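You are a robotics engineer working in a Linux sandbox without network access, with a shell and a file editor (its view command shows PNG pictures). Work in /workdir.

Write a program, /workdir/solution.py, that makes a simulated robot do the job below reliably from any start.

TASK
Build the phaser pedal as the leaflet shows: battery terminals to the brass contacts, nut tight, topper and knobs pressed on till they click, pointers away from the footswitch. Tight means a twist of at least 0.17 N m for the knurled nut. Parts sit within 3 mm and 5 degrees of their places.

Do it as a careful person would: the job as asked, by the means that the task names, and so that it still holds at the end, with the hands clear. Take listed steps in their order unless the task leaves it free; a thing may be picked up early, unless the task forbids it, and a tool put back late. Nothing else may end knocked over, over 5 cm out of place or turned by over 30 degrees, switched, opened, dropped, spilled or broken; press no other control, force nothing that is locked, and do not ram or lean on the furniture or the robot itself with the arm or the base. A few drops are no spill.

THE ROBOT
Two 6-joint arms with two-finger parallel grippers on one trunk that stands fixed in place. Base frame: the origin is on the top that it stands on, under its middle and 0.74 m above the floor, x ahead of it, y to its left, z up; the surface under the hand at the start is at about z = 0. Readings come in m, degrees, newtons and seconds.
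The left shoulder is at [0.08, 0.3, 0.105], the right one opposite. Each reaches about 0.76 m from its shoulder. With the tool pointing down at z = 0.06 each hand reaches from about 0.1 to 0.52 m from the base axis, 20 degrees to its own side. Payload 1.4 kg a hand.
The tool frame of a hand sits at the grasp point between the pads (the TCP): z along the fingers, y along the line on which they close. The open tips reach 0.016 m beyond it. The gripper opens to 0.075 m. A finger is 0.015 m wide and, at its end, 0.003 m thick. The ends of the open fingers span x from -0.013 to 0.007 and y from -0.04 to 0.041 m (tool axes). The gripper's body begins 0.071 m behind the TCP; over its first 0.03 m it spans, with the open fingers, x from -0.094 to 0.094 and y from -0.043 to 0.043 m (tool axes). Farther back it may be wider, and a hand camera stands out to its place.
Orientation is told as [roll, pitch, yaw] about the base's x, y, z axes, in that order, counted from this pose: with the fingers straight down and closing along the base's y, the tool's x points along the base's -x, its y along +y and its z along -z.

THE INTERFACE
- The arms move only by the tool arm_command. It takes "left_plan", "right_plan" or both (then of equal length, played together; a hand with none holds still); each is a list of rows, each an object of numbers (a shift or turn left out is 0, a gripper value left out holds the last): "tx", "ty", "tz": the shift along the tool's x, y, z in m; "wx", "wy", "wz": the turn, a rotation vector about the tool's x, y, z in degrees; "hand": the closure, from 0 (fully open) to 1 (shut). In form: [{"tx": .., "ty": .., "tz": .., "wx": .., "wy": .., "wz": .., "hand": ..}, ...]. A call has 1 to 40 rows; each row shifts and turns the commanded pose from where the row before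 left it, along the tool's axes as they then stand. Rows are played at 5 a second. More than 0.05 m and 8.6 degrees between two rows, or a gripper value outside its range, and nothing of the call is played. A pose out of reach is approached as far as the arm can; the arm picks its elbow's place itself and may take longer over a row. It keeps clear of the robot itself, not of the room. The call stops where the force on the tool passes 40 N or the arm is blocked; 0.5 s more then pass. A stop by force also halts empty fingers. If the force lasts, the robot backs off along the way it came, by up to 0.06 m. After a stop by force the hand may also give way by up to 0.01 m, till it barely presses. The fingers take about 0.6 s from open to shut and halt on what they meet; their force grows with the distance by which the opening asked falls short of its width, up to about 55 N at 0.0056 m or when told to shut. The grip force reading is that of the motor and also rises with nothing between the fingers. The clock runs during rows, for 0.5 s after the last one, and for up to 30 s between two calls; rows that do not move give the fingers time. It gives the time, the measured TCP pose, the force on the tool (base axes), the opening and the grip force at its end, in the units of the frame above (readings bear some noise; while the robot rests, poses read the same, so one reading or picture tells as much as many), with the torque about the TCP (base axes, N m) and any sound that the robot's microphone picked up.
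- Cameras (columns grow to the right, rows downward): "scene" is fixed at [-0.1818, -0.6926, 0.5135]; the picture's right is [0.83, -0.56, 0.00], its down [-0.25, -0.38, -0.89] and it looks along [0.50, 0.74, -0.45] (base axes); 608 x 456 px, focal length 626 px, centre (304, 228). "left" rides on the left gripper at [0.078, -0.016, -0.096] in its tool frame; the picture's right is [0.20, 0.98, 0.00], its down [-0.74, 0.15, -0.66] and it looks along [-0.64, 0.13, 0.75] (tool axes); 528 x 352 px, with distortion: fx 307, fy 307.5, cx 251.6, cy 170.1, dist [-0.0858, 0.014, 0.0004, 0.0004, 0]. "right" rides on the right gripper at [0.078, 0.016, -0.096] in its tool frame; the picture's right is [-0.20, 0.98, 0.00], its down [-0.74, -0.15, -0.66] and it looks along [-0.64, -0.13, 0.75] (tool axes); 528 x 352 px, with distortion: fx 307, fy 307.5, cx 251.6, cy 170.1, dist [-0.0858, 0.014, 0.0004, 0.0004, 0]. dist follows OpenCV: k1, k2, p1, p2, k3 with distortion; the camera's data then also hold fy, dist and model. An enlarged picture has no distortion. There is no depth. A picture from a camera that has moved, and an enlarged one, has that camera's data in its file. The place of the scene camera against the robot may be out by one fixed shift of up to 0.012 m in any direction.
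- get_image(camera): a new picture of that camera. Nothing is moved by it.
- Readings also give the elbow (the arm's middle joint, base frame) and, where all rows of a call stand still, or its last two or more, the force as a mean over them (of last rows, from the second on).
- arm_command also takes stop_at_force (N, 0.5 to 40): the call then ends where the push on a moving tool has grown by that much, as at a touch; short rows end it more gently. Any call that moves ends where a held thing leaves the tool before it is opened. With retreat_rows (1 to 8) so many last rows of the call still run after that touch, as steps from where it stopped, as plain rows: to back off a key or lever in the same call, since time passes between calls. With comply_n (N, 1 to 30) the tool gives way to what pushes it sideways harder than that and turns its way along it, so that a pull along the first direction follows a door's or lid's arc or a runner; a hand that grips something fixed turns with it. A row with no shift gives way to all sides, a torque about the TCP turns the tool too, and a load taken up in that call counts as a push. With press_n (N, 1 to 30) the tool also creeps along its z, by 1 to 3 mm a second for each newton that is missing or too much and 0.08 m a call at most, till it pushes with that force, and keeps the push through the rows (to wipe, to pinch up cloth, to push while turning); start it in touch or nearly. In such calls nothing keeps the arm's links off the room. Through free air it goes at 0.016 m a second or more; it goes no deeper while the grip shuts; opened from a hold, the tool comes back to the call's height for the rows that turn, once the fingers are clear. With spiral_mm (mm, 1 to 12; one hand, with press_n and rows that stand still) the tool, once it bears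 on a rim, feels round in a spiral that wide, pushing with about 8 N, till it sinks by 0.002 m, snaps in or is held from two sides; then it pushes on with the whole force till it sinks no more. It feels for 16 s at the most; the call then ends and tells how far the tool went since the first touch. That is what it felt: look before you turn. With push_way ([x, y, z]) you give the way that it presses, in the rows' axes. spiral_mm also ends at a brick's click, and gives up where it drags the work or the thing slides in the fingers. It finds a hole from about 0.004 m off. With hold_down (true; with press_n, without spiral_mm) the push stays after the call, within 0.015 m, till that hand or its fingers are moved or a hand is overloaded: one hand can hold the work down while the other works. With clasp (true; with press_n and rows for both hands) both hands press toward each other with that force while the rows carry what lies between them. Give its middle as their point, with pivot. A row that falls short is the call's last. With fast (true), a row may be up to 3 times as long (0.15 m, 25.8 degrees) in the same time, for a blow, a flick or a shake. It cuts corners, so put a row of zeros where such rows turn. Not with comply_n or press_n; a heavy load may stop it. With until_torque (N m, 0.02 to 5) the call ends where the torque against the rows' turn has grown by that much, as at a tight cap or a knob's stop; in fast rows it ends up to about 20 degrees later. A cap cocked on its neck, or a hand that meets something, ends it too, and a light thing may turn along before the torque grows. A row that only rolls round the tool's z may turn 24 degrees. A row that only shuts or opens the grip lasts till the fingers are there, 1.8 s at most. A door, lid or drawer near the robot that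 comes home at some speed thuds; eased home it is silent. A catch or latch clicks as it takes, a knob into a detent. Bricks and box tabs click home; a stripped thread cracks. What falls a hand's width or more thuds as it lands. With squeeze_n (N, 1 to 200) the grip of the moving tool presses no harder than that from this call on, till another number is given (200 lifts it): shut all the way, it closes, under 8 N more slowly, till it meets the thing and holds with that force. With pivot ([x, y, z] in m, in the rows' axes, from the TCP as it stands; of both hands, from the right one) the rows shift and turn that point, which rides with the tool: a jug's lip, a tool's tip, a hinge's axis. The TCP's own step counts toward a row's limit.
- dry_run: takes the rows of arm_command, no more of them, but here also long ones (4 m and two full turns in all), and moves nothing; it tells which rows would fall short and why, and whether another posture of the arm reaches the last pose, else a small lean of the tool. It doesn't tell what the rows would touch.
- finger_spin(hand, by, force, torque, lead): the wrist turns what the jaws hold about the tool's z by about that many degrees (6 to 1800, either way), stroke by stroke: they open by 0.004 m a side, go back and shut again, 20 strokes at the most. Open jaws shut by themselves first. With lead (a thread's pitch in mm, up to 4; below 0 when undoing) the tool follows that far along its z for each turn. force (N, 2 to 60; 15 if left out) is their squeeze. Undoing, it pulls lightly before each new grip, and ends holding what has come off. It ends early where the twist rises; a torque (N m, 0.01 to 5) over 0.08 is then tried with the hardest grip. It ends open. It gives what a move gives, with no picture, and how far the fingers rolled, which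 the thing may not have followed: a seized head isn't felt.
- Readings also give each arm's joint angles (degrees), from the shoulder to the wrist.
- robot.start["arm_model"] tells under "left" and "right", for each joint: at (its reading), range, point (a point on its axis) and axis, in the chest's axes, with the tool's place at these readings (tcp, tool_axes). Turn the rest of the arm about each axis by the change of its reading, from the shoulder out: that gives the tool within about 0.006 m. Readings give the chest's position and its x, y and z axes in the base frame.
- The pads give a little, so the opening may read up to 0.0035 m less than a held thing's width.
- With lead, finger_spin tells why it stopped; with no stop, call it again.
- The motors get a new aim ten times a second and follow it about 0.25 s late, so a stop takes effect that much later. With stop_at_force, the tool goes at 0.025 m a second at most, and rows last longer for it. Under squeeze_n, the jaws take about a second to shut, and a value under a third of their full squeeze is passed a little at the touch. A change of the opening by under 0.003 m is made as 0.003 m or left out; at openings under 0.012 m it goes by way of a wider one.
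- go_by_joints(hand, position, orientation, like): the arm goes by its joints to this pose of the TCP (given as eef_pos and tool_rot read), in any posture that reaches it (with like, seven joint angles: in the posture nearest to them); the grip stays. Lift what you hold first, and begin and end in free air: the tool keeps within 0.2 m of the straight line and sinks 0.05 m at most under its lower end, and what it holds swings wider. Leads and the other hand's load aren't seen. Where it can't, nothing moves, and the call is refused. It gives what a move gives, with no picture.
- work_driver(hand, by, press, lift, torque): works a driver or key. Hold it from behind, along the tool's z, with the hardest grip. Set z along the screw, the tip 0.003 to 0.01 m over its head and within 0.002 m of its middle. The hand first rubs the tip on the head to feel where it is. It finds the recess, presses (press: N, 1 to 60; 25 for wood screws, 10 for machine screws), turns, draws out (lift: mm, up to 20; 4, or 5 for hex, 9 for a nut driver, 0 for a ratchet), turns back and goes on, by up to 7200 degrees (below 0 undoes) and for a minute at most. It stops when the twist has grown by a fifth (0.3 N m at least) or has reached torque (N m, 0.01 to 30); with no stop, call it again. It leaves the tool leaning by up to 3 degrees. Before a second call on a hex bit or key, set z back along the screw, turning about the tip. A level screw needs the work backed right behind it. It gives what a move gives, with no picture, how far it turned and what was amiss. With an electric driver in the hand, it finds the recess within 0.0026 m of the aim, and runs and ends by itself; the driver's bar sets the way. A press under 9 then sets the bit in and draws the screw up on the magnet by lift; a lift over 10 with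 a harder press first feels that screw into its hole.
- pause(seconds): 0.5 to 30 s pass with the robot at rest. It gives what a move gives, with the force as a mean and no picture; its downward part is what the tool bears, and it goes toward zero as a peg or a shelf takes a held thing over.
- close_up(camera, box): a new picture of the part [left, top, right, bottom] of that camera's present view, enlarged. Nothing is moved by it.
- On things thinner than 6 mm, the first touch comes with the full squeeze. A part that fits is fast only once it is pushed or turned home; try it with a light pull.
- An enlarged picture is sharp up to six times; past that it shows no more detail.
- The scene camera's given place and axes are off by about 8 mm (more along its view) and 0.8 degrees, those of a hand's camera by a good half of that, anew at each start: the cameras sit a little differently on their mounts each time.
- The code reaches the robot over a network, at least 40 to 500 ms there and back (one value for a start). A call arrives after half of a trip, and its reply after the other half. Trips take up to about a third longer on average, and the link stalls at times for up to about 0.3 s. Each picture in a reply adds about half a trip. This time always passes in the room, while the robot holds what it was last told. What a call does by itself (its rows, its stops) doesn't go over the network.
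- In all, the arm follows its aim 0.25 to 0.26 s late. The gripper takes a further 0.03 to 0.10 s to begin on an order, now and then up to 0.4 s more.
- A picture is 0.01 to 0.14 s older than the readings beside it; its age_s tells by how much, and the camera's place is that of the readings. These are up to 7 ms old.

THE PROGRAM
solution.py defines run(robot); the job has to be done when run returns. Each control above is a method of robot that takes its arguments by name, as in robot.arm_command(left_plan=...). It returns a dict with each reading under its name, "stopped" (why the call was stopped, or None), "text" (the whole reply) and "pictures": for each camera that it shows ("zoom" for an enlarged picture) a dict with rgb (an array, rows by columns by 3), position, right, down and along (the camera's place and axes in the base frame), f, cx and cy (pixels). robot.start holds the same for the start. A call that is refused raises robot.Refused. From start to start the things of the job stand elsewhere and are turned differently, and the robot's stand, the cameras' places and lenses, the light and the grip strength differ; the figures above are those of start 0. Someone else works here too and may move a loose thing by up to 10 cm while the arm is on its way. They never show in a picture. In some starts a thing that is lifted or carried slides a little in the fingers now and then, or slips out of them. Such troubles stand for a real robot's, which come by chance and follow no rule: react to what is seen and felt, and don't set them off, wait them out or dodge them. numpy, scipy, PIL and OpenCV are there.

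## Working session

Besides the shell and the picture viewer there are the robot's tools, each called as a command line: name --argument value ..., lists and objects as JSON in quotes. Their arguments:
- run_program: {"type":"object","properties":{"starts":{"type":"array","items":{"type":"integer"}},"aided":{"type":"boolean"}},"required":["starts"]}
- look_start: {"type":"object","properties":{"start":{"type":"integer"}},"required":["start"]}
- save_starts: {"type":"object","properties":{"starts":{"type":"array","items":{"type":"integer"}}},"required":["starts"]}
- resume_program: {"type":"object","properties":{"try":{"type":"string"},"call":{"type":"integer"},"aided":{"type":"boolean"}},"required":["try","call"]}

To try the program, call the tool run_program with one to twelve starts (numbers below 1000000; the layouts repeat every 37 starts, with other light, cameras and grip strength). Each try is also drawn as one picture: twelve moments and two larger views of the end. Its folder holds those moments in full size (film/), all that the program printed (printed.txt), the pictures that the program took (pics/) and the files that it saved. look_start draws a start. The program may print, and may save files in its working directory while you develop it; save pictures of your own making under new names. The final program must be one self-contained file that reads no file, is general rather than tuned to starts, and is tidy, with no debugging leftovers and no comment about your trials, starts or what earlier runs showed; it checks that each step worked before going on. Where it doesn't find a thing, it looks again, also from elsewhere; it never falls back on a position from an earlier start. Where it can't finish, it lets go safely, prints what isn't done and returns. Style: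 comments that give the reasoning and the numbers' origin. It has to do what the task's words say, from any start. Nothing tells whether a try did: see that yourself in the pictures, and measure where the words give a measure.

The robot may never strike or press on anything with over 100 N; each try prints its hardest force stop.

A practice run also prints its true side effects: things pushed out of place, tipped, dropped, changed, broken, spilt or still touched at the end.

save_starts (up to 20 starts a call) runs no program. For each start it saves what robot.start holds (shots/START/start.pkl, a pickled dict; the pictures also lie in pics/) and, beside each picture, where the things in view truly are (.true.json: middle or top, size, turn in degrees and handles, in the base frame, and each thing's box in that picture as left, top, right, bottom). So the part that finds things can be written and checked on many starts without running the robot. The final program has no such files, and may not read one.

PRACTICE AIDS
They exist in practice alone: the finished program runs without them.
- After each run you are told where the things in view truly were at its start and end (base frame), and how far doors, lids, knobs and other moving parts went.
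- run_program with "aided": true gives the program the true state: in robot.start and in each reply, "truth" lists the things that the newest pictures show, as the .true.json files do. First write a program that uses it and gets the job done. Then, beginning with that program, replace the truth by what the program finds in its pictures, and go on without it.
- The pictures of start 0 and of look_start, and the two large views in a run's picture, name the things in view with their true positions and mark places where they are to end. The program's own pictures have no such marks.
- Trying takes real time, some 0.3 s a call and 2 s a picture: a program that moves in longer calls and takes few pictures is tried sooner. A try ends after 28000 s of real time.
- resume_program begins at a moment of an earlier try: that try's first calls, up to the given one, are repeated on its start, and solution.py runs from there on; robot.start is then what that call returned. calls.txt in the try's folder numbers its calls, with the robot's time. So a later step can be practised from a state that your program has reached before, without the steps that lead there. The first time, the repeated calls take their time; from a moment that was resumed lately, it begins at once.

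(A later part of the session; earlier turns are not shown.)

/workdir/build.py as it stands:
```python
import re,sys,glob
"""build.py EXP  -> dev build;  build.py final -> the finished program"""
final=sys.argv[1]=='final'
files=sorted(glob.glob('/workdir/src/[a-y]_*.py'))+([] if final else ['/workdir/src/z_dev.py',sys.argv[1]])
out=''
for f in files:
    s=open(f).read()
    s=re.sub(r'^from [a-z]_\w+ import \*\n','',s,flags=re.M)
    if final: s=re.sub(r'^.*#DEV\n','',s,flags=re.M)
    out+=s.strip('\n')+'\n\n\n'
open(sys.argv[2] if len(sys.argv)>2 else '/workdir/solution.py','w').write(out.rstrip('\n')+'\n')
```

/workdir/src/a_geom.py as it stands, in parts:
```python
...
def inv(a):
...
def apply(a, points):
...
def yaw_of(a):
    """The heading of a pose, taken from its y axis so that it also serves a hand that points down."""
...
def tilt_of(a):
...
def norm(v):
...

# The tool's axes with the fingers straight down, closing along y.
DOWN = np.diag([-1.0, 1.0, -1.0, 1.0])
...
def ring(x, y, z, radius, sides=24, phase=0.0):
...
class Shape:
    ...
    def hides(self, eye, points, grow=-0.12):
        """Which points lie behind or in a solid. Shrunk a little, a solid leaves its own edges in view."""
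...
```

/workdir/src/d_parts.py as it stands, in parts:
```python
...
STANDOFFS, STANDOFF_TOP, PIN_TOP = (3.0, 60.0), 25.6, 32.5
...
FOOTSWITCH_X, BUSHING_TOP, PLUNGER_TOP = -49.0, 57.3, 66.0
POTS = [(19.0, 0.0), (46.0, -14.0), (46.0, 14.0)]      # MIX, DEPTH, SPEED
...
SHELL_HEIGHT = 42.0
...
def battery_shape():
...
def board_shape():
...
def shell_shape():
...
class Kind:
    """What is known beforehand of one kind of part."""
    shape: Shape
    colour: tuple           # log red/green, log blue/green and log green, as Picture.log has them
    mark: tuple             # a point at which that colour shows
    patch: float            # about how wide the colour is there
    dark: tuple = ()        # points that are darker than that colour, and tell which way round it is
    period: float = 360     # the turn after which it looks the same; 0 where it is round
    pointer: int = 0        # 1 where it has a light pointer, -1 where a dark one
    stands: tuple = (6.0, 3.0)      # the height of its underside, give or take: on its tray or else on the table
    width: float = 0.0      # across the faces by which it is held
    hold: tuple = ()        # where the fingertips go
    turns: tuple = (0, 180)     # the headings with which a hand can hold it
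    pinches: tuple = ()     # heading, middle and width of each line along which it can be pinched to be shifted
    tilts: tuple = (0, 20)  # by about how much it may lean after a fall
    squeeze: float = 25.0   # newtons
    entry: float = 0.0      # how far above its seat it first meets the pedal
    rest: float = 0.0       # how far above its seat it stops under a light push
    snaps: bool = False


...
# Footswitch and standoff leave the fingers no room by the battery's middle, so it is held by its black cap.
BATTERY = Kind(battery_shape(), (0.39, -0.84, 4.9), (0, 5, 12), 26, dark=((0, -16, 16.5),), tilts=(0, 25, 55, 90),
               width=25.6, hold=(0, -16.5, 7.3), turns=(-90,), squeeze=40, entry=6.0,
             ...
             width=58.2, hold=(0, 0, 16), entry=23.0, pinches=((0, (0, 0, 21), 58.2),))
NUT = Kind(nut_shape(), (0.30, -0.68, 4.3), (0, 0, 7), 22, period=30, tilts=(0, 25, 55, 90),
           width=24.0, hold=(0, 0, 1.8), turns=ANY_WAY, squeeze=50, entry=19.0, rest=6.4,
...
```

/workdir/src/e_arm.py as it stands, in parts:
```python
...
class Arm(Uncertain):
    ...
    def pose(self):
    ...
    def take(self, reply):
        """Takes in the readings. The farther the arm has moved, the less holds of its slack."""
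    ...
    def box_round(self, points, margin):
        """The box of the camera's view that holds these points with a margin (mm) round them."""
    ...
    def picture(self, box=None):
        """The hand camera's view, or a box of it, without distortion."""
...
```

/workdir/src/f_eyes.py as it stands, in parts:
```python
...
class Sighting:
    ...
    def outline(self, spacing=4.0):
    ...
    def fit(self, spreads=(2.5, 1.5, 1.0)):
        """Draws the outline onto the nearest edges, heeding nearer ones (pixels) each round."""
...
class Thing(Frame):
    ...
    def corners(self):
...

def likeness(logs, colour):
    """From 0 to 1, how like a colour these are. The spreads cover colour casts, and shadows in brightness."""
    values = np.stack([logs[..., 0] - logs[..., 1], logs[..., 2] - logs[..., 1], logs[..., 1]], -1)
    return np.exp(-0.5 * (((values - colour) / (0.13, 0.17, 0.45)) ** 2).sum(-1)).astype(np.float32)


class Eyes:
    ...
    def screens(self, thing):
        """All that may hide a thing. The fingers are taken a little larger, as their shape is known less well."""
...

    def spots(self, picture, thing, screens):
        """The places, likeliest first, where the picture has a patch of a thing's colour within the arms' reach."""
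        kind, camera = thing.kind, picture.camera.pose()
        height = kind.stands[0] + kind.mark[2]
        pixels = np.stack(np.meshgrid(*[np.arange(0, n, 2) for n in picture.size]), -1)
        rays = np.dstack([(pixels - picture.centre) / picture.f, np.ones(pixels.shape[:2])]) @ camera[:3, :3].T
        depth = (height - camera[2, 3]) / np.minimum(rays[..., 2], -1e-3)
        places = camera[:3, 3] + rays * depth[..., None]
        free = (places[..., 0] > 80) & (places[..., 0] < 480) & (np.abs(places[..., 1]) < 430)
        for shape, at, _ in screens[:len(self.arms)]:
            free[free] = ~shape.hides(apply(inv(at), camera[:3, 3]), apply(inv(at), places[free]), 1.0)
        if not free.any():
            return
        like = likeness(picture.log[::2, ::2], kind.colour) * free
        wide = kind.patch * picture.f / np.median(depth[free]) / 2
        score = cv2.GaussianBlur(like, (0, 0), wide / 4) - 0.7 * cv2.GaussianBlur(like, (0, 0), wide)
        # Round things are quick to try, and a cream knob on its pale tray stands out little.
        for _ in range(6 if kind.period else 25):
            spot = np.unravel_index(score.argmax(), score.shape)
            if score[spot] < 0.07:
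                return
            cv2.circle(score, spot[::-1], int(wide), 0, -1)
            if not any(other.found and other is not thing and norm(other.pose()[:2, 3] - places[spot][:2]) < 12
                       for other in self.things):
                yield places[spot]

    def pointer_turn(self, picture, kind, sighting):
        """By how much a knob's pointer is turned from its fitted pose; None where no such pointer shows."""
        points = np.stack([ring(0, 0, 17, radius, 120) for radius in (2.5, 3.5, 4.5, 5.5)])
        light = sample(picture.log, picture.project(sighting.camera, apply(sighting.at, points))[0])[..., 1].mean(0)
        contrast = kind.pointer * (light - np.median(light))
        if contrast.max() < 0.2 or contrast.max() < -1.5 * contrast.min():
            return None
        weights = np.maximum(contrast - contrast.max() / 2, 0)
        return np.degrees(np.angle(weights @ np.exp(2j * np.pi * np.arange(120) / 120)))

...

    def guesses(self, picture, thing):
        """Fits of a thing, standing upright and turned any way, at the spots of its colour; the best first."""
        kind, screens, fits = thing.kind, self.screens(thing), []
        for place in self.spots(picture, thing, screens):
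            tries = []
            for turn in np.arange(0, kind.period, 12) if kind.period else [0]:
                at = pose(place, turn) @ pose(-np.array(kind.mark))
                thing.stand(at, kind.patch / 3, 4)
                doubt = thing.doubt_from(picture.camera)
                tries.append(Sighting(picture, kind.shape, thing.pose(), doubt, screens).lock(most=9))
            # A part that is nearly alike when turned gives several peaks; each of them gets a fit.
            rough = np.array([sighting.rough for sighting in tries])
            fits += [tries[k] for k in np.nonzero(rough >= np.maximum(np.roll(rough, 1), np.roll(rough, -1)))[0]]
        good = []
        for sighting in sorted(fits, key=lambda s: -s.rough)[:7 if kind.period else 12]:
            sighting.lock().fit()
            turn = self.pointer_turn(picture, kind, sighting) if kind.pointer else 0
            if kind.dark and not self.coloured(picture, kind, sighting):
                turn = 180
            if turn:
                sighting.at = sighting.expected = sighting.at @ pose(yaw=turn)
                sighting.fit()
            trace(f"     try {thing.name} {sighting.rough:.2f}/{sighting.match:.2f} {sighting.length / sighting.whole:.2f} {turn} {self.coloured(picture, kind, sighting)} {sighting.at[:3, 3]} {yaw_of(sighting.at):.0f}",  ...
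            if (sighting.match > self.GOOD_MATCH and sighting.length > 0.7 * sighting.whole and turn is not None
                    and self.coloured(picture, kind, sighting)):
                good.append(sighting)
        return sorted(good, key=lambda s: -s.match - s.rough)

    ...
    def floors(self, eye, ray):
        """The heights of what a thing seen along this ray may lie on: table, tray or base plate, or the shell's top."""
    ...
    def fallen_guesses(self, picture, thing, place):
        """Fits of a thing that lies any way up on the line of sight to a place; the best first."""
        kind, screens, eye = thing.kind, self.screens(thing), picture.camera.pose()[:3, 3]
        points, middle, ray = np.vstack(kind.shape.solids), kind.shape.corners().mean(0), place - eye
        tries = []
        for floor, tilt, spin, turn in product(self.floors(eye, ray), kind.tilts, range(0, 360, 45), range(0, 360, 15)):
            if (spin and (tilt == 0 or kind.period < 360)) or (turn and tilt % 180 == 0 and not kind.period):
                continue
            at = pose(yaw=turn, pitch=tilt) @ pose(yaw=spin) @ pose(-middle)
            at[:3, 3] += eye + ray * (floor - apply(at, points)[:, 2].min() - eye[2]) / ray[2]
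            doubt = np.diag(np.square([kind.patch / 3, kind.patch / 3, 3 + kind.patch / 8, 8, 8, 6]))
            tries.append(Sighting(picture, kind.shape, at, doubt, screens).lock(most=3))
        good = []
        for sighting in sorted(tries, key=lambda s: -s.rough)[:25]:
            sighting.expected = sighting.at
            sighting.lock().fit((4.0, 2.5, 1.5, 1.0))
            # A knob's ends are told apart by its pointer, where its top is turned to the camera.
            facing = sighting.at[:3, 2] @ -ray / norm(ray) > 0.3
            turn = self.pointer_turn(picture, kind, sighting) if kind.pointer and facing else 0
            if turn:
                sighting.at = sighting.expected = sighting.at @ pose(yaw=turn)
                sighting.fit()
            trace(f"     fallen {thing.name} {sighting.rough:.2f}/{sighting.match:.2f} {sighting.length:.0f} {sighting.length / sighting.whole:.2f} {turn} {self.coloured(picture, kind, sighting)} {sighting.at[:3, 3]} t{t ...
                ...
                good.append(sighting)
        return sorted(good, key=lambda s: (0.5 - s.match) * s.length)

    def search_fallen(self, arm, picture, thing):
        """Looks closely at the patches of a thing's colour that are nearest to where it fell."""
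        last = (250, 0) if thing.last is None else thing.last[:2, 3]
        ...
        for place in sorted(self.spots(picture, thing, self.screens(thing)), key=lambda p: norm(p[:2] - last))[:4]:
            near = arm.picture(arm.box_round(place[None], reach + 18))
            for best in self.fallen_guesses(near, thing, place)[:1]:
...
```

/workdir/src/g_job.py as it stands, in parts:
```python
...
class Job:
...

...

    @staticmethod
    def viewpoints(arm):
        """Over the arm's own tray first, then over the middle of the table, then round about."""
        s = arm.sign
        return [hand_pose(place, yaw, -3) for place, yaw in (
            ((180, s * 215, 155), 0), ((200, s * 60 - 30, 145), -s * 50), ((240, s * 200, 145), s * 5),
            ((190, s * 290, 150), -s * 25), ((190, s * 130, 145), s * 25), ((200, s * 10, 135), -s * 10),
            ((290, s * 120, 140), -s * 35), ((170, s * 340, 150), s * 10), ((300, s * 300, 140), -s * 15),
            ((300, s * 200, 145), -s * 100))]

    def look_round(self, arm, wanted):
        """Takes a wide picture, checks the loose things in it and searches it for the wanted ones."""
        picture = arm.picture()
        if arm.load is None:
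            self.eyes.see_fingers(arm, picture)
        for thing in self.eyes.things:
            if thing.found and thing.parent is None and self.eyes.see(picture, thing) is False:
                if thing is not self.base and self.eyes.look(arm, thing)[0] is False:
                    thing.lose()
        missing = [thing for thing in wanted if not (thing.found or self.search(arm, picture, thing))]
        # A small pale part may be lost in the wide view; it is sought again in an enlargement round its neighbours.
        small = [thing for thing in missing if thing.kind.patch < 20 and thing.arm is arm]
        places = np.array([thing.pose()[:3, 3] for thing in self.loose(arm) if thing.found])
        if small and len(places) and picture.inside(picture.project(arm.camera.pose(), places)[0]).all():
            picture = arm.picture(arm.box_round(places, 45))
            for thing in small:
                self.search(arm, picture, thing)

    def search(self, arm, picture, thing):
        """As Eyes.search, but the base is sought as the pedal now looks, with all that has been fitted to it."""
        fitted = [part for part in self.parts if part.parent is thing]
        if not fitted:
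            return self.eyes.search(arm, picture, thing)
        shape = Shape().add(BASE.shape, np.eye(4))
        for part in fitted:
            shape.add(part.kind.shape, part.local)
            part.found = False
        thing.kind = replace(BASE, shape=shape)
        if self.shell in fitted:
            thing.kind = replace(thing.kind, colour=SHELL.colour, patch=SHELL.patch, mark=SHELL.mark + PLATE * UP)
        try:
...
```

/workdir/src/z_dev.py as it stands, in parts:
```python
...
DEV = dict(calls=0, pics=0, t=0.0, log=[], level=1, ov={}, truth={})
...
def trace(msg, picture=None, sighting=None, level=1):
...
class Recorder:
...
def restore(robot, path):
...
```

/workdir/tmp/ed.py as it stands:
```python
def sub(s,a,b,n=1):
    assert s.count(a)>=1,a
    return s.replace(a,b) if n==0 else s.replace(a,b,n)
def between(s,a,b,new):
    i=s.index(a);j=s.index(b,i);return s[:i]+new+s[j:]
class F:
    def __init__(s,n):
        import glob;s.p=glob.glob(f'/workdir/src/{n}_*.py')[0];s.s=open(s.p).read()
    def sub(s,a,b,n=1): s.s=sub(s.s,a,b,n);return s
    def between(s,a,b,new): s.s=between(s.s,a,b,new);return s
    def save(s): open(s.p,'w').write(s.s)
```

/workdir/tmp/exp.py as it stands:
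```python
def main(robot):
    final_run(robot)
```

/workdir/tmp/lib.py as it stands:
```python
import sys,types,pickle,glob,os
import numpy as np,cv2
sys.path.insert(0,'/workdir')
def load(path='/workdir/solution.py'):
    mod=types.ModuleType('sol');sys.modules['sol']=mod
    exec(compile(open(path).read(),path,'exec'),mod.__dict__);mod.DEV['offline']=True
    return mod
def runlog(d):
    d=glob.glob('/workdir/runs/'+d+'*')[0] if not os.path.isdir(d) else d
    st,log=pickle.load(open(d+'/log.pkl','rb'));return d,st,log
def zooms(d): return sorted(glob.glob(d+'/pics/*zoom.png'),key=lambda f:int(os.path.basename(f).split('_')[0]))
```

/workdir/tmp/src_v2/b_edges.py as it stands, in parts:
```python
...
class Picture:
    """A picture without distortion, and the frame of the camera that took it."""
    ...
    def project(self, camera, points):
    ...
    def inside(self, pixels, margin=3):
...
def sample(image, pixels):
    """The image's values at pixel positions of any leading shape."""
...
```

```bash
cd /workdir; cp -r src tmp/src_v3; cat > tmp/e2.py <<'EOF'
from ed import *
d=F('d')
d.sub('''    dark: tuple = ()        # points that are darker than that colour, and tell which way round it is
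''','''    dark: tuple = ()        # points that are darker than that colour, and tell which way round and up it is
''')
d.sub('''tilts: tuple = (0, 20)  # by about how much it may lean after a fall''','''tilts: tuple = ()       # by about how much it may lean after a fall''')
d.between('BATTERY = Kind','NUT = Kind','''BATTERY = Kind(battery_shape(), (0.39, -0.84, 4.9), (0, 5, 10), 26, tilts=(0, 25, 55, 90),
               dark=((0, -16, 16.3), (-12.8, -16, 8), (12.8, -16, 8)),
               width=25.6, hold=(0, -16.5, 7.3), turns=(-90,), squeeze=40, entry=6.0,
               pinches=((90, (0, 0.7, 8.2), 25.6), (0, (0, -0.4, 8.2), 45.8)))
BOARD = Kind(board_shape(), (-0.34, -0.43, 4.6), (0, 0, 1.6), 46, stands=(15.0, 7.5), tilts=(0, 20, 50, 100, 120, 180),
             width=46, hold=(15, 0, -5), entry=PIN_TOP - STANDOFF_TOP,
             pinches=((0, (5, 0, 0.8), 46), (90, (0, 0, 0.8), 68)))
SHELL = Kind(shell_shape(), (0.32, 0.47, 4.25), (0, 0, 36), 80, tilts=(0, 15, 35),
             dark=tuple((x, y, SHELL_HEIGHT) for x, y in POTS + [(FOOTSWITCH_X, 0)]),
             width=58.2, hold=(0, 0, 16), entry=23.0, pinches=((0, (0, 0, 21), 58.2),))
''')
d.save()
f=F('f')
f.between('    def pointer_turn(','    def guesses(','''    @staticmethod
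    def colours(sighting, at, points):
        """The picture's logarithms at these points of a thing that lies at this pose."""
        return sample(sighting.picture.log, sighting.picture.project(sighting.camera, apply(at, points))[0])

    def pointer_turn(self, kind, sighting):
        """By how much a knob's pointer is turned from its fitted pose; None where no such pointer shows."""
        points = np.stack([ring(0, 0, 17, radius, 120) for radius in (2.5, 3.5, 4.5, 5.5)])
        light = self.colours(sighting, sighting.at, points)[..., 1].mean(0)
        contrast = kind.pointer * (light - np.median(light))
        if contrast.max() < 0.2 or contrast.max() < -1.5 * contrast.min():
            return None
        weights = np.maximum(contrast - contrast.max() / 2, 0)
        return pose(yaw=np.degrees(np.angle(weights @ np.exp(2j * np.pi * np.arange(120) / 120))))

    def dark_turn(self, kind, sighting, red):
        """The half turn of a box-like part that puts its dark places where the picture is darker than this red.
        None where the sides that are in view leave that open."""
        middle, eye = kind.shape.corners().mean(0), sighting.camera[:3, 3]
        turns = [pose(middle) @ np.diag([x, y, x * y, 1]) @ pose(-middle) for x in (1, -1) for y in (1, -1)]
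        scores = []
        for turn in turns:
            at = sighting.at @ turn
            places = apply(at, kind.dark)
            shown = sighting.picture.inside(sighting.picture.project(sighting.camera, places)[0])
            # A face that is seen at a glancing angle tells nothing.
            shown &= ~kind.shape.hides(apply(inv(at), eye), apply(inv(at), places + 3 * unit(eye - places)), 0.5)
            for shape, other, _ in sighting.screens:
                shown &= ~shape.hides(apply(inv(other), eye), apply(inv(other), places), 2.0)
            reds = np.median(self.colours(sighting, at, np.array(kind.dark)[:, None] + CUBE * 1.5)[..., 0], axis=1)
            scores.append(np.where(reds < red - 0.3, 1, -1)[shown].sum())
        trace(f"       dark {scores}", level=3)  #DEV
        return turns[np.argmax(scores)] if max(scores) > max(sorted(scores)[-2], 0) else None

    def identify(self, kind, sighting):
        """Whether a fitted thing has its colour over a fair share, and its marks; these turn the fit the right way."""
        patch = self.colours(sighting, sighting.at, kind.mark + CUBE * kind.patch / 3)
        like = likeness(patch, kind.colour)
        trace(f"       colour {np.quantile(like, [0.75, 0.85, 0.95])} {np.median(patch[np.argsort(-like)[:20]] @ np.array([[1, 0, 0], [-1, -1, 1], [0, 1, 0]]), 0)}", level=3)  #DEV
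        turn = np.eye(4)
        if kind.dark:
            turn = self.dark_turn(kind, sighting, np.average(patch[:, 0], weights=like + 1e-9))
        elif kind.pointer and sighting.at[:3, 2] @ unit(sighting.camera[:3, 3] - sighting.at[:3, 3]) > 0.3:
            turn = self.pointer_turn(kind, sighting)
        if turn is None or np.quantile(like, 0.85) < 0.25:
            return False
        if not np.allclose(turn, np.eye(4)):
            sighting.at = sighting.expected = sighting.at @ turn
            sighting.fit()
        return True

''')
f.between('''            turn = self.pointer_turn(picture, kind, sighting) if kind.pointer else 0''','''        return sorted(good, key=lambda s: -s.match - s.rough)''','''            known = self.identify(kind, sighting)
            trace(f"     try {thing.name} {sighting.rough:.2f}/{sighting.match:.2f} {sighting.length / sighting.whole:.2f} {known} {sighting.at[:3, 3]} {yaw_of(sighting.at):.0f}", level=2)  #DEV
            if (known and sighting.match > self.GOOD_MATCH and sighting.length > 0.7 * sighting.whole
                    and tilt_of(sighting.at) < 20):
                good.append(sighting)
''')
f.between('''        for floor, tilt, spin, turn in product(''','''            at = pose(yaw=turn, pitch=tilt)''','''        for floor, tilt, spin, turn in product(self.floors(eye, ray), kind.tilts, range(0, 360, 45), range(0, 360, 15)):
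            # It may lean any way on something, but it lies on one of its four sides. Many ways look alike.
            if ((spin % 90 and tilt > 30) or (spin and (tilt % 180 == 0 or kind.period < 360))
                    or (turn and tilt % 180 == 0 and not kind.period)):
                continue
''')
f.between('''            # A knob's ends are told apart''','''        return sorted(good, key=lambda s: (0.5''','''            known = tilt_of(sighting.at) < max(kind.tilts) + 25 and self.identify(kind, sighting)
            trace(f"     fallen {thing.name} {sighting.rough:.2f}/{sighting.match:.2f} {sighting.length:.0f} {sighting.length / sighting.whole:.2f} {known} {sighting.at[:3, 3]} t{tilt_of(sighting.at):.0f} y{yaw_of(sighting.at):.0f}", level=2)  #DEV
            if known and sighting.match > self.GOOD_MATCH + 0.08 and sighting.length > 0.5 * sighting.whole:
                good.append(sighting)
''')
f.sub('''def likeness(logs''','''CUBE = np.array(list(product(np.linspace(-1, 1, 5), repeat=3)))


def likeness(logs''')
f.save()
a=F('a')
a.sub('''# The tool's axes with''','''def unit(v):
    return v / np.linalg.norm(v, axis=-1, keepdims=True)


# The tool's axes with''').save()
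EOF
cd tmp; python3 e2.py; cat > fal.py <<'EOF'
"""fal.py RUN CK THING pics LEVEL: the fallen search on recorded pictures"""
from lib import *
import time
S=load();d,st,log=runlog(sys.argv[1]);Z=zooms(d);S.DEV['level']=int(sys.argv[5])
class R: start=st
job=S.restore(S.Recorder(type('R',(),dict(start=st,Refused=KeyError))),f'{d}/ck{sys.argv[2]}.pkl')
th=[t for t in job.parts if sys.argv[3] in t.name][0];want=list(map(int,sys.argv[4].split(',')));ims=[]
n=0
for e in log:
    if e[0]!='call': continue
    n+=1
    if n<=int(sys.argv[2]): continue
    if e[1]=='arm_command':
        for a in job.arms:
            if a.side+'_plan' in e[2]: a.take(e[3])
    if e[1]=='close_up' and e[3]['zoom']['number'] in want:
        k=e[3]['zoom']['number'];arm=job.arms[e[2]['camera']=='right']
        p=S.Picture(dict(e[3]['zoom'],rgb=cv2.imread(Z[k-1])[...,::-1]),arm.camera);t=time.time()
        sp=list(job.eyes.spots(p,th,job.eyes.screens(th)));print(k,'f',round(p.f),'spots',[s[:2].round() for s in sp])
        im=p.rgb[...,::-1].copy()
        if p.f>330 and sp:
            g=job.eyes.fallen_guesses(p,th,sp[0])
            for b in g[:1]:
                print('  ',f'{b.rough:.2f}/{b.match:.2f}',b.at[:3,3],f't{S.tilt_of(b.at):.0f} y{S.yaw_of(b.at):.0f}',f'{time.time()-t:.1f}s')
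                for u in b.outline(3).pixels: cv2.circle(im,tuple(np.round(u).astype(int)),1,(0,255,0),-1)
        ims.append(cv2.resize(im,(480,320))[::-1,::-1])
while len(ims)%3: ims.append(ims[0]*0)
cv2.imwrite('a.png',np.vstack([np.hstack(ims[i:i+3]) for i in range(0,len(ims),3)]))
EOF
cd ..; python3 build.py tmp/exp.py; cd tmp; python3 fal.py 033_start43 97 battery 56,57,58,59,60,63,64 1;  python3 fal.py 033_start47 143 board 84,85,86,87,88,89,90 1; python3 fal.py 033_start53 169 shell 97,98,99 2
```

```text
56 f 280 spots [array([301., 205.]), array([319., 190.])]
57 f 885 spots [array([312., 197.]), array([294., 212.])]
58 f 813 spots [array([312., 197.]), array([294., 211.])]
59 f 280 spots [array([308., 197.]), array([287., 214.]), array([314., 169.])]
60 f 921 spots [array([306., 199.]), array([313., 170.])]
   0.29/0.82 [305.07 197.01  22.15] t177 y-126 3.6s
63 f 280 spots [array([303., 199.]), array([322., 189.]), array([293., 216.]), array([281., 195.])]
64 f 889 spots [array([307., 196.]), array([289., 209.]), array([331., 190.])]
   0.49/0.79 [305.06 198.9   21.89] t177 y-125 4.1s
84 f 280 spots []
85 f 280 spots []
86 f 280 spots [array([270., 133.])]
87 f 640 spots []
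88 f 280 spots []
89 f 280 spots []
90 f 280 spots []
97 f 280 spots [array([ 244., -157.]), array([ 330., -167.])]
98 f 394 spots [array([ 231., -163.]), array([ 306., -164.])]
169   0.0      fallen shell 0.50/0.53 372 0.54 False [ 214.46 -152.37   23.59] t20 y0
169   0.0      fallen shell 0.48/0.61 447 0.50 False [ 231.61 -153.96   15.9 ] t13 y-179
169   0.0      fallen shell 0.51/0.70 429 0.52 False [ 238.02 -150.44    5.18] t1 y176
169   0.0      fallen shell 0.50/0.66 321 0.50 False [ 215.37 -151.66   18.31] t16 y-180
169   0.0      fallen shell 0.48/0.62 370 0.54 False [ 215.94 -151.51   18.31] t17 y0
169   0.0      fallen shell 0.45/0.65 490 0.58 False [ 234.55 -150.      4.5 ] t1 y-5
169   0.0      fallen shell 0.49/0.70 507 0.62 False [ 242.08 -150.79    5.08] t1 y-5
169   0.0      fallen shell 0.41/0.52 498 0.60 True [ 252.65 -164.41   23.64] t12 y-179
169   0.0      fallen shell 0.50/0.70 437 0.53 False [ 239.52 -150.75    5.6 ] t2 y176
169   0.0      fallen shell 0.48/0.76 389 0.44 False [ 222.85 -143.91    2.24] t8 y176
169   0.0      fallen shell 0.40/0.56 415 0.47 False [ 207.3  -153.13   46.4 ] t37 y-1
169   0.0      fallen shell 0.44/0.76 385 0.43 False [ 219.59 -149.13    5.92] t2 y176
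169   0.0      fallen shell 0.43/0.71 531 0.64 False [ 233.83 -132.4     5.18] t27 y-5
169   0.0      fallen shell 0.40/0.54 395 0.46 False [ 210.69 -152.65   40.19] t36 y179
169   0.0      fallen shell 0.39/0.50 512 0.58 False [ 231.05 -154.5    17.69] t13 y-0
169   0.0      fallen shell 0.34/0.40 320 0.62 False [ 236.16 -177.82   56.14] t35 y-166
169   0.0      fallen shell 0.44/0.71 531 0.64 False [ 233.94 -132.42    5.2 ] t27 y-5
169   0.0      fallen shell 0.32/0.26 355 0.79 False [ 262.41 -176.34   47.39] t37 y16
169   0.0      fallen shell 0.40/0.58 475 0.55 False [ 233.23 -151.35   16.93] t12 y-4
169   0.0      fallen shell 0.41/0.70 309 0.32 True [ 204.2  -145.52    1.78] t3 y173
169   0.0      fallen shell 0.42/0.58 470 0.52 False [ 219.57 -150.41   16.24] t19 y-2
169   0.0      fallen shell 0.39/0.53 417 0.49 False [ 234.84 -166.87   26.32] t18 y169
169   0.0      fallen shell 0.41/0.58 517 0.62 True [ 264.57 -158.73   11.63] t6 y176
169   0.0      fallen shell 0.39/0.60 398 0.46 False [ 231.19 -151.21   16.75] t12 y176
169   0.0      fallen shell 0.45/0.74 451 0.52 False [ 225.43 -137.48   16.63] t27 y175
99 f 283 spots [array([ 244., -158.]), array([ 329., -164.])]
```

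```bash
cd /workdir/tmp; cat > col.py <<'EOF'
from lib import *
S=load()
ims=[]
for run,kind,pics in (('033_start47',S.BOARD,(84,85,86,87,89,90)),('033_start43',S.BATTERY,(56,59,63)),('033_start53',S.SHELL,(97,98,99))):
    d,st,log=runlog(run);Z=zooms(d)
    for k in pics:
        rgb=cv2.imread(Z[k-1])[...,::-1];L=np.log(cv2.GaussianBlur(rgb.astype(np.float32),(0,0),0.8)+24)
        v=np.stack([L[...,0]-L[...,1],L[...,2]-L[...,1],L[...,1]],-1)
        if kind is S.BOARD:
            m=(v[...,0]<-0.03)&(v[...,1]<-0.15)
            print(k,m.sum(),np.quantile(v[m],[.1,.5,.9],axis=0).round(2).T.tolist() if m.sum() else '')
        like=S.likeness(L,kind.colour)
        ims.append(cv2.resize(np.dstack([rgb[...,2]//3,rgb[...,1]//3+(like**0.4*170).astype('u1'),rgb[...,0]//3]),(360,240))[::-1,::-1])
cv2.imwrite('a.png',np.vstack([np.hstack(ims[i:i+4]) for i in range(0,len(ims),4)]))
EOF
python3 col.py
```

```text
84 451 [[-0.21, -0.12, -0.04], [-0.53, -0.46, -0.27], [4.24, 4.52, 4.76]]
85 274 [[-0.15, -0.09, -0.04], [-0.45, -0.4, -0.32], [4.25, 4.47, 4.75]]
86 624 [[-0.27, -0.12, -0.04], [-0.5, -0.45, -0.16], [4.36, 4.68, 4.82]]
87 2472 [[-0.4, -0.21, -0.06], [-0.53, -0.49, -0.39], [4.46, 4.69, 4.79]]
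89 521 [[-0.17, -0.1, -0.04], [-0.47, -0.43, -0.17], [4.28, 4.59, 4.84]]
90 359 [[-0.22, -0.13, -0.05], [-0.5, -0.45, -0.35], [4.32, 4.63, 4.74]]
```

View /workdir/tmp/a.png

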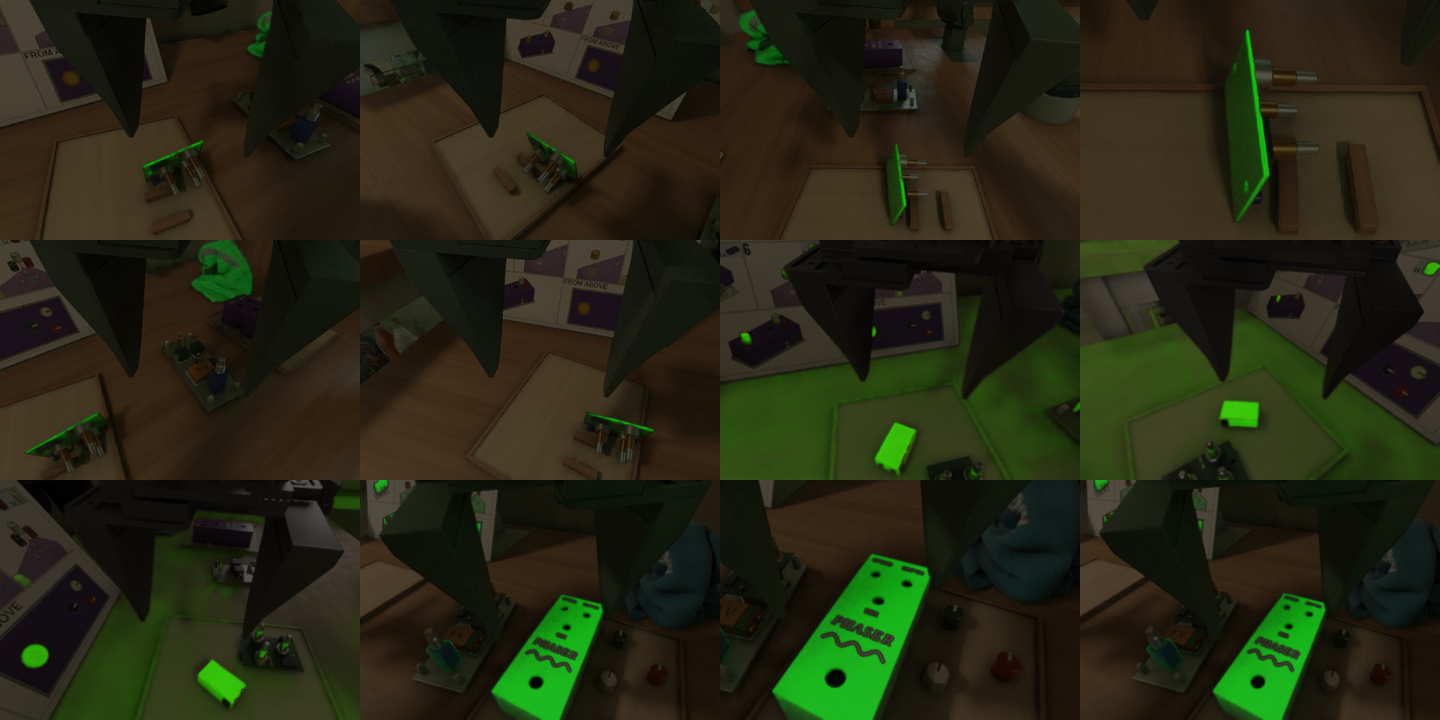

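```bash
cd /workdir/tmp; cat > e2.py <<'EOF'
from ed import *
d=F('d')
d.sub('''    colour: tuple           # log red/green, log blue/green and log green, as Picture.log has them
''','''    colour: tuple           # log red/green, log blue/green and log green, as Picture.log has them; one or more
''')
d.between('BOARD = Kind','SHELL = Kind','''# The board's green looks warmer where it faces the tray.
BOARD = Kind(board_shape(), ((-0.34, -0.43, 4.6), (-0.12, -0.47, 4.5)), (0, 0, 1.6), 46, stands=(15.0, 7.5),
             tilts=(0, 20, 50, 100, 120, 180), width=46, hold=(15, 0, -5), entry=PIN_TOP - STANDOFF_TOP,
             pinches=((0, (5, 0, 0.8), 46), (90, (0, 0, 0.8), 68)))
''')
d.save()
f=F('f')
f.sub('''    return np.exp(-0.5 * (((values - colour) / (0.13, 0.17, 0.45)) ** 2).sum(-1)).astype(np.float32)
''','''    off = (values[..., None, :] - np.reshape(colour, (-1, 3))) / (0.13, 0.17, 0.45)
    return np.exp(-0.5 * (off ** 2).sum(-1).min(-1)).astype(np.float32)
''')
f.between('    def spots(','    @staticmethod\n    def colours','''    def colour_map(self, picture, thing):
        """For every other pixel: where a thing would be that shows there, how like its colour the pixel is,
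        and how many such pixels make a millimetre. What is out of reach or behind a hand does not count."""
        kind, camera = thing.kind, picture.camera.pose()
        pixels = np.stack(np.meshgrid(*[np.arange(0, n, 2) for n in picture.size]), -1)
        rays = np.dstack([(pixels - picture.centre) / picture.f, np.ones(pixels.shape[:2])]) @ camera[:3, :3].T
        depth = (kind.stands[0] + kind.mark[2] - camera[2, 3]) / np.minimum(rays[..., 2], -1e-3)
        places = camera[:3, 3] + rays * depth[..., None]
        free = (places[..., 0] > 80) & (places[..., 0] < 480) & (np.abs(places[..., 1]) < 430)
        for shape, at, _ in self.screens(thing)[:len(self.arms)]:
            free[free] = ~shape.hides(apply(inv(at), camera[:3, 3]), apply(inv(at), places[free]), 1.0)
        scale = picture.f / np.median(depth[free]) / 2 if free.any() else 1.0
        return places, likeness(picture.log[::2, ::2], kind.colour) * free, scale

    def spots(self, thing, places, like, wide):
        """The places, likeliest first, of patches of a thing's colour that are about so many pixels wide."""
        score = cv2.GaussianBlur(like, (0, 0), wide / 4) - 0.7 * cv2.GaussianBlur(like, (0, 0), wide)
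        # Round things are quick to try, and a cream knob on its pale tray stands out little.
        for _ in range(6 if thing.kind.period else 25):
            spot = np.unravel_index(score.argmax(), score.shape)
            if score[spot] < 0.07:
                return
            cv2.circle(score, spot[::-1], int(wide), 0, -1)
            if not any(other.found and other is not thing and norm(other.pose()[:2, 3] - places[spot][:2]) < 12
                       for other in self.things):
                yield places[spot]

''')
f.sub('''        for place in self.spots(picture, thing, screens):
            tries = []''','''        places, like, scale = self.colour_map(picture, thing)
        for place in self.spots(thing, places, like, kind.patch * scale):
            tries = []''')
f.between('    def search_fallen(','''            near = arm.picture(arm.box_round(place[None]''','''    def blobs(self, picture, thing, reach):
        """The middles of the patches of a thing's colour, whatever their shape; the nearest to where it fell first."""
        places, like, scale = self.colour_map(picture, thing)
        blobs = []
        for place in self.spots(thing, places, like, min(thing.kind.patch, 20) * scale):
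            for _ in range(4):
                weights = like ** 2 * (np.linalg.norm(places - place, axis=2) < 1.2 * reach)
                place = np.tensordot(weights, places, 2) / (weights.sum() + 1e-9)
            if all(norm(place - other) > reach / 2 for other in blobs):
                blobs.append(place)
        last = (250, 0) if thing.last is None else thing.last[:2, 3]
        return sorted(blobs, key=lambda place: norm(place[:2] - last))

    def search_fallen(self, arm, picture, thing):
        """Looks closely at the likeliest patches for a thing that may lie any way up."""
        reach = np.ptp(thing.kind.shape.corners(), axis=0).max() / 2
        for place in self.blobs(picture, thing, reach)[:2 if thing.kind.period else 4]:
''')
f.save()
EOF
python3 e2.py; cd ..; python3 build.py tmp/exp.py; cd tmp; sed -i 's/sp=list(job.eyes.spots(p,th,job.eyes.screens(th)))/sp=job.eyes.blobs(p,th,np.ptp(th.kind.shape.corners(),axis=0).max()\/2)/; s/if p.f>330 and sp/if sp/' fal.py;  python3 fal.py 033_start43 97 battery 56,57,58,59,60,63,64 1;  python3 fal.py 033_start53 169 shell 97,98,99 1;python3 fal.py 033_start47 143 board 84,85,86,87,88,89,90,91,92 1; 
```

```text
56 f 280 spots [array([307., 200.]), array([304., -36.])]
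   0.41/0.71 [295.4  201.98  36.54] t164 y-129 2.1s
57 f 885 spots [array([307., 201.])]
58 f 813 spots [array([307., 201.])]
   0.42/0.72 [303.15 199.71  24.01] t171 y-128 4.0s
59 f 280 spots [array([306., 197.])]
   0.41/0.84 [305.42 198.83  19.71] t177 y-125 1.7s
60 f 921 spots [array([306., 198.])]
   0.52/0.82 [305.05 196.89  22.32] t178 y-125 3.7s
63 f 280 spots [array([305., 197.])]
64 f 889 spots [array([305., 197.])]
   0.52/0.79 [305.07 198.9   21.9 ] t177 y-125 4.3s
97 f 280 spots [array([ 270., -157.])]
   0.54/0.84 [ 298.7  -154.94    4.59] t1 y-4 3.7s
98 f 394 spots [array([ 274., -157.])]
   0.45/0.84 [ 298.87 -155.08    4.48] t1 y-4 4.2s
99 f 283 spots [array([ 270., -158.])]
   0.45/0.85 [ 298.83 -155.07    4.56] t1 y-4 3.5s
84 f 280 spots [array([296., 112.]), array([295., 131.])]
85 f 280 spots [array([294., 128.])]
86 f 280 spots [array([274., 126.])]
   0.37/0.69 [278.48 126.15  24.56] t105 y83 4.5s
87 f 640 spots [array([274., 127.])]
   0.47/0.78 [278.75 127.61  30.1 ] t104 y79 6.3s
88 f 280 spots [array([294., 138.]), array([297.,  96.])]
89 f 280 spots [array([294., 132.]), array([ 430., -324.])]
90 f 280 spots [array([292., 114.])]
91 f 280 spots []
92 f 280 spots [array([297., 145.])]
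```

View /workdir/tmp/a.png

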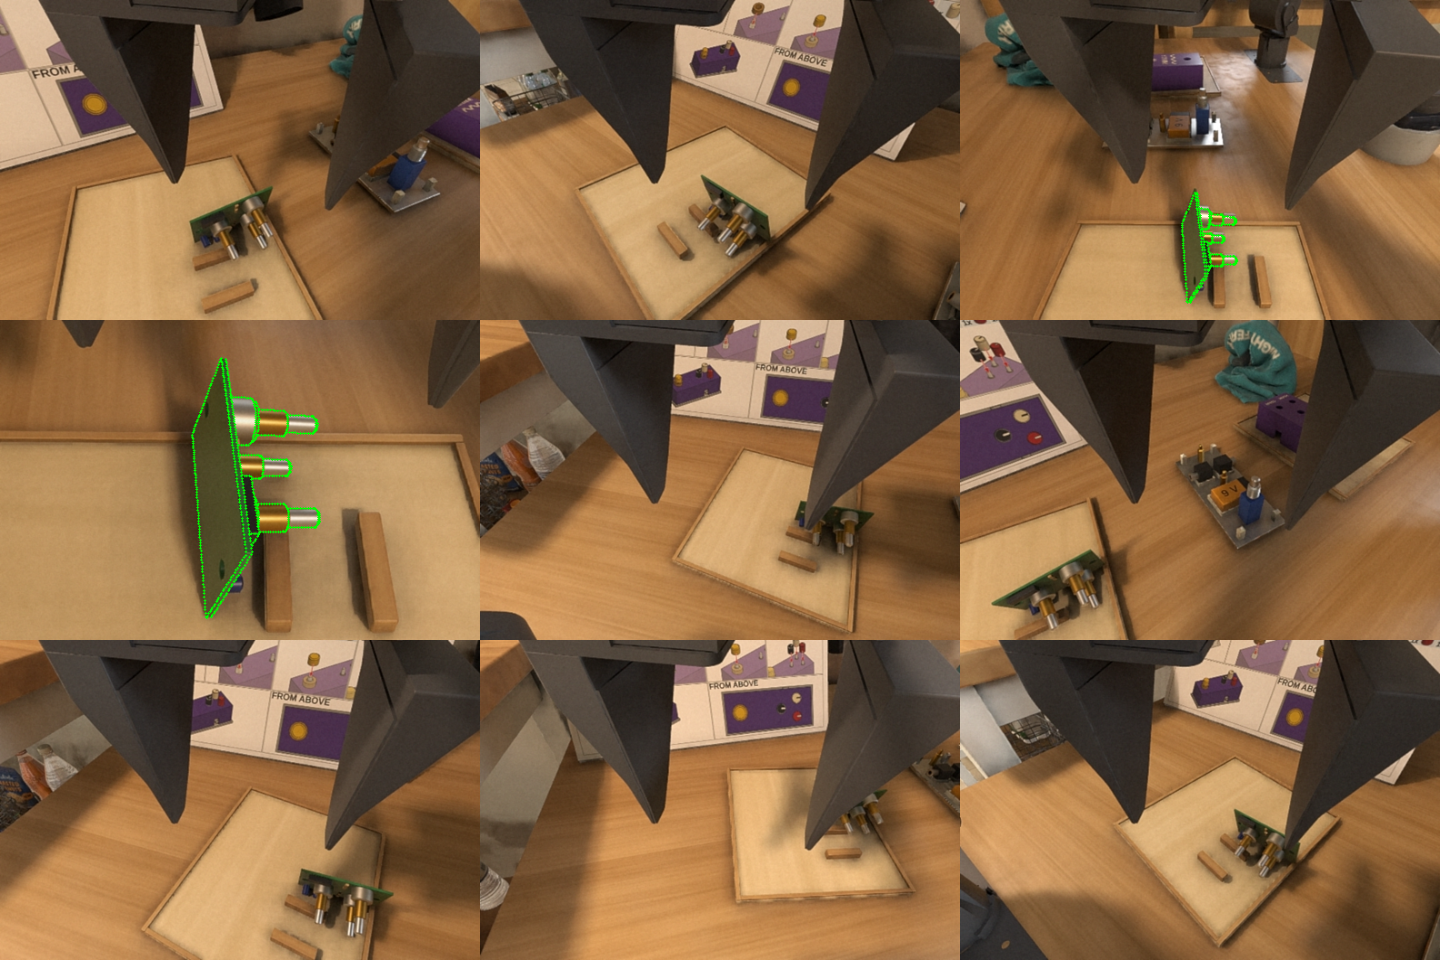

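```bash
cd /workdir/tmp; python3 fal.py 033_start47 143 board 85 3 | head -16;  python3 fal.py 033_start47 143 board 90 3 | head -12; python3 fal.py 033_start43 97 battery 57 3 | head -18
```

```text
85 f 280 spots [array([294., 128.])]
143   0.0        colour [0.01 0.01 0.01] [ 0.2  -0.36  5.16]
143   0.0      fallen circuit board 0.48/0.58 192 0.85 False [307.83 112.96  39.64] t121 y75
143   0.0        colour [0.01 0.01 0.01] [ 0.21 -0.37  5.15]
143   0.0      fallen circuit board 0.47/0.59 193 0.85 False [305.85 111.72  41.68] t118 y-108
143   0.0        colour [0.03 0.06 0.18] [ 0.04 -0.28  4.21]
143   0.0      fallen circuit board 0.40/0.66 217 1.00 False [270.32 121.65  16.17] t128 y-85
143   0.0        colour [0.04 0.05 0.21] [ 0.07 -0.3   4.24]
143   0.0      fallen circuit board 0.35/0.68 230 1.00 False [273.07 145.16  12.94] t129 y95
143   0.0        colour [0.02 0.05 0.46] [ 0.03 -0.38  4.42]
143   0.0      fallen circuit board 0.41/0.57 189 0.83 False [287.04 101.67  43.84] t118 y-8
143   0.0        colour [0.02 0.06 0.6 ] [-0.01 -0.39  4.48]
143   0.0      fallen circuit board 0.40/0.63 179 0.79 False [297.12 104.62  32.88] t130 y-179
143   0.0        colour [0.01 0.01 0.01] [ 0.2  -0.37  5.16]
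143   0.0      fallen circuit board 0.46/0.59 195 0.85 False [306.97 112.25  40.36] t119 y-108
143   0.0        colour [0.02 0.05 0.47] [ 0.03 -0.37  4.32]
90 f 280 spots [array([292., 114.])]
143   0.0        colour [0.02 0.02 0.02] [ 0.22 -0.35  4.65]
143   0.0      fallen circuit board 0.44/0.71 146 0.69 False [324.26 113.36  21.52] t172 y174
143   0.0        colour [0.02 0.02 0.02] [ 0.22 -0.35  4.63]
143   0.0      fallen circuit board 0.41/0.72 153 0.70 False [326.5  112.57  19.14] t171 y-6
143   0.0        colour [0.04 0.05 0.21] [ 0.08 -0.34  4.39]
143   0.0      fallen circuit board 0.35/0.59 260 1.00 False [268.44 128.42  16.45] t125 y-91
143   0.0        colour [0.03 0.05 0.19] [ 0.09 -0.32  4.38]
143   0.0      fallen circuit board 0.41/0.66 218 1.00 False [271.42 127.14  10.11] t128 y92
143   0.0        colour [0.02 0.06 0.47] [ 0.06 -0.39  4.42]
143   0.0      fallen circuit board 0.33/0.52 642 0.98 False [263.83 104.21  32.54] t96 y3
143   0.0        colour [0.03 0.06 0.17] [ 0.09 -0.32  4.23]
57 f 885 spots [array([307., 201.])]
 97   0.0        colour [0.85 0.88 0.89] [ 0.43 -0.89  4.81]
 97   0.0        dark [np.int64(-1), np.int64(0), np.int64(0), np.int64(-1)]
 97   0.0      fallen battery 0.50/0.65 248 0.95 False [308.72 199.56   4.58] t9 y54
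 97   0.0        colour [0.85 0.86 0.88] [ 0.43 -0.9   4.81]
 97   0.0        dark [np.int64(-1), np.int64(0), np.int64(0), np.int64(-1)]
 97   0.0      fallen battery 0.49/0.65 247 0.95 False [307.61 200.38   4.53] t9 y-126
 97   0.0        colour [0.85 0.87 0.88] [ 0.43 -0.9   4.81]
 97   0.0        dark [np.int64(-1), np.int64(0), np.int64(0), np.int64(-1)]
 97   0.0      fallen battery 0.40/0.50 196 1.00 False [305.49 199.52  11.14] t27 y62
 97   0.0        colour [0.85 0.86 0.88] [ 0.43 -0.9   4.81]
 97   0.0        dark [np.int64(-1), np.int64(0), np.int64(0), np.int64(-1)]
 97   0.0      fallen battery 0.40/0.49 196 1.00 False [304.74 200.08  11.02] t26 y-118
 97   0.0        colour [0.86 0.87 0.9 ] [ 0.43 -0.89  4.81]
 97   0.0        dark [np.int64(-1), np.int64(0), np.int64(0), np.int64(-1)]
 97   0.0      fallen battery 0.40/0.61 214 0.94 False [306.41 197.42   8.38] t10 y52
 97   0.0        colour [0.85 0.87 0.9 ] [ 0.43 -0.9   4.81]
 97   0.0        dark [np.int64(-1), np.int64(0), np.int64(0), np.int64(-1)]Traceback (most recent call last):
  File "/workdir/tmp/fal.py", line 22, in <module>
    g=job.eyes.fallen_guesses(p,th,sp[0])
  File "/workdir/solution.py", line 1241, in fallen_guesses
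    trace(f"     fallen {thing.name} {sighting.rough:.2f}/{sighting.match:.2f} {sighting.length:.0f} {sighting.length / sighting.whole:.2f} {known} {sighting.at[:3, 3]} t{tilt_of(sighting.at):.0f} y{yaw_of(sighting.at):.0f}", level=2)  #DEV
    ~~~~~^^^^^^^^^^^^^^^^^^^^^^^^^^^^^^^^^^^^^^^^^^^^^^^^^^^^^^^^^^^^^^^^^^^^^^^^^^^^^^^^^^^^^^^^^^^^^^^^^^^^^^^^^^^^^^^^^^^^^^^^^^^^^^^^^^^^^^^^^^^^^^^^^^^^^^^^^^^^^^^^^^^^^^^^^^^^^^^^^^^^^^^^^^^^^^^^^^^^^^^^^^^^^^^^^^^^^^^^^^^^^^^^^
  File "/workdir/solution.py", line 1836, in trace
    print(line, flush=True)
    ~~~~~^^^^^^^^^^^^^^^^^^
BrokenPipeError: [Errno 32] Broken pipe
Exception ignored on flushing sys.stdout:
BrokenPipeError: [Errno 32] Broken pipe
Traceback (most recent call last):
  File "/workdir/tmp/fal.py", line 22, in <module>
    g=job.eyes.fallen_guesses(p,th,sp[0])
  File "/workdir/solution.py", line 1240, in fallen_guesses
    known = tilt_of(sighting.at) < max(kind.tilts) + 25 and self.identify(kind, sighting)
                                                            ~~~~~~~~~~~~~^^^^^^^^^^^^^^^^
  File "/workdir/solution.py", line 1153, in identify
    trace(f"       colour {np.quantile(like, [0.75, 0.85, 0.95])} {np.median(patch[np.argsort(-like)[:20]] @ np.array([[1, 0, 0], [-1, -1, 1], [0, 1, 0]]), 0)}", level=3)  #DEV
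    ~~~~~^^^^^^^^^^^^^^^^^^^^^^^^^^^^^^^^^^^^^^^^^^^^^^^^^^^^^^^^^^^^^^^^^^^^^^^^^^^^^^^^^^^^^^^^^^^^^^^^^^^^^^^^^^^^^^^^^^^^^^^^^^^^^^^^^^^^^^^^^^^^^^^^^^^^^^^^^^^^^^^^^
  File "/workdir/solution.py", line 1836, in trace
    print(line, flush=True)
    ~~~~~^^^^^^^^^^^^^^^^^^
BrokenPipeError: [Errno 32] Broken pipe
Exception ignored on flushing sys.stdout:
BrokenPipeError: [Errno 32] Broken pipe
Traceback (most recent call last):
  File "/workdir/tmp/fal.py", line 22, in <module>
    g=job.eyes.fallen_guesses(p,th,sp[0])
  File "/workdir/solution.py", line 1241, in fallen_guesses
    trace(f"     fallen {thing.name} {sighting.rough:.2f}/{sighting.match:.2f} {sighting.length:.0f} {sighting.length / sighting.whole:.2f} {known} {sighting.at[:3, 3]} t{tilt_of(sighting.at):.0f} y{yaw_of(sighting.at):.0f}", level=2)  #DEV
    ~~~~~^^^^^^^^^^^^^^^^^^^^^^^^^^^^^^^^^^^^^^^^^^^^^^^^^^^^^^^^^^^^^^^^^^^^^^^^^^^^^^^^^^^^^^^^^^^^^^^^^^^^^^^^^^^^^^^^^^^^^^^^^^^^^^^^^^^^^^^^^^^^^^^^^^^^^^^^^^^^^^^^^^^^^^^^^^^^^^^^^^^^^^^^^^^^^^^^^^^^^^^^^^^^^^^^^^^^^^^^^^^^^^^^^
  File "/workdir/solution.py", line 1836, in trace
    print(line, flush=True)
    ~~~~~^^^^^^^^^^^^^^^^^^
BrokenPipeError: [Errno 32] Broken pipe
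Exception ignored on flushing sys.stdout:
BrokenPipeError: [Errno 32] Broken pipe
```

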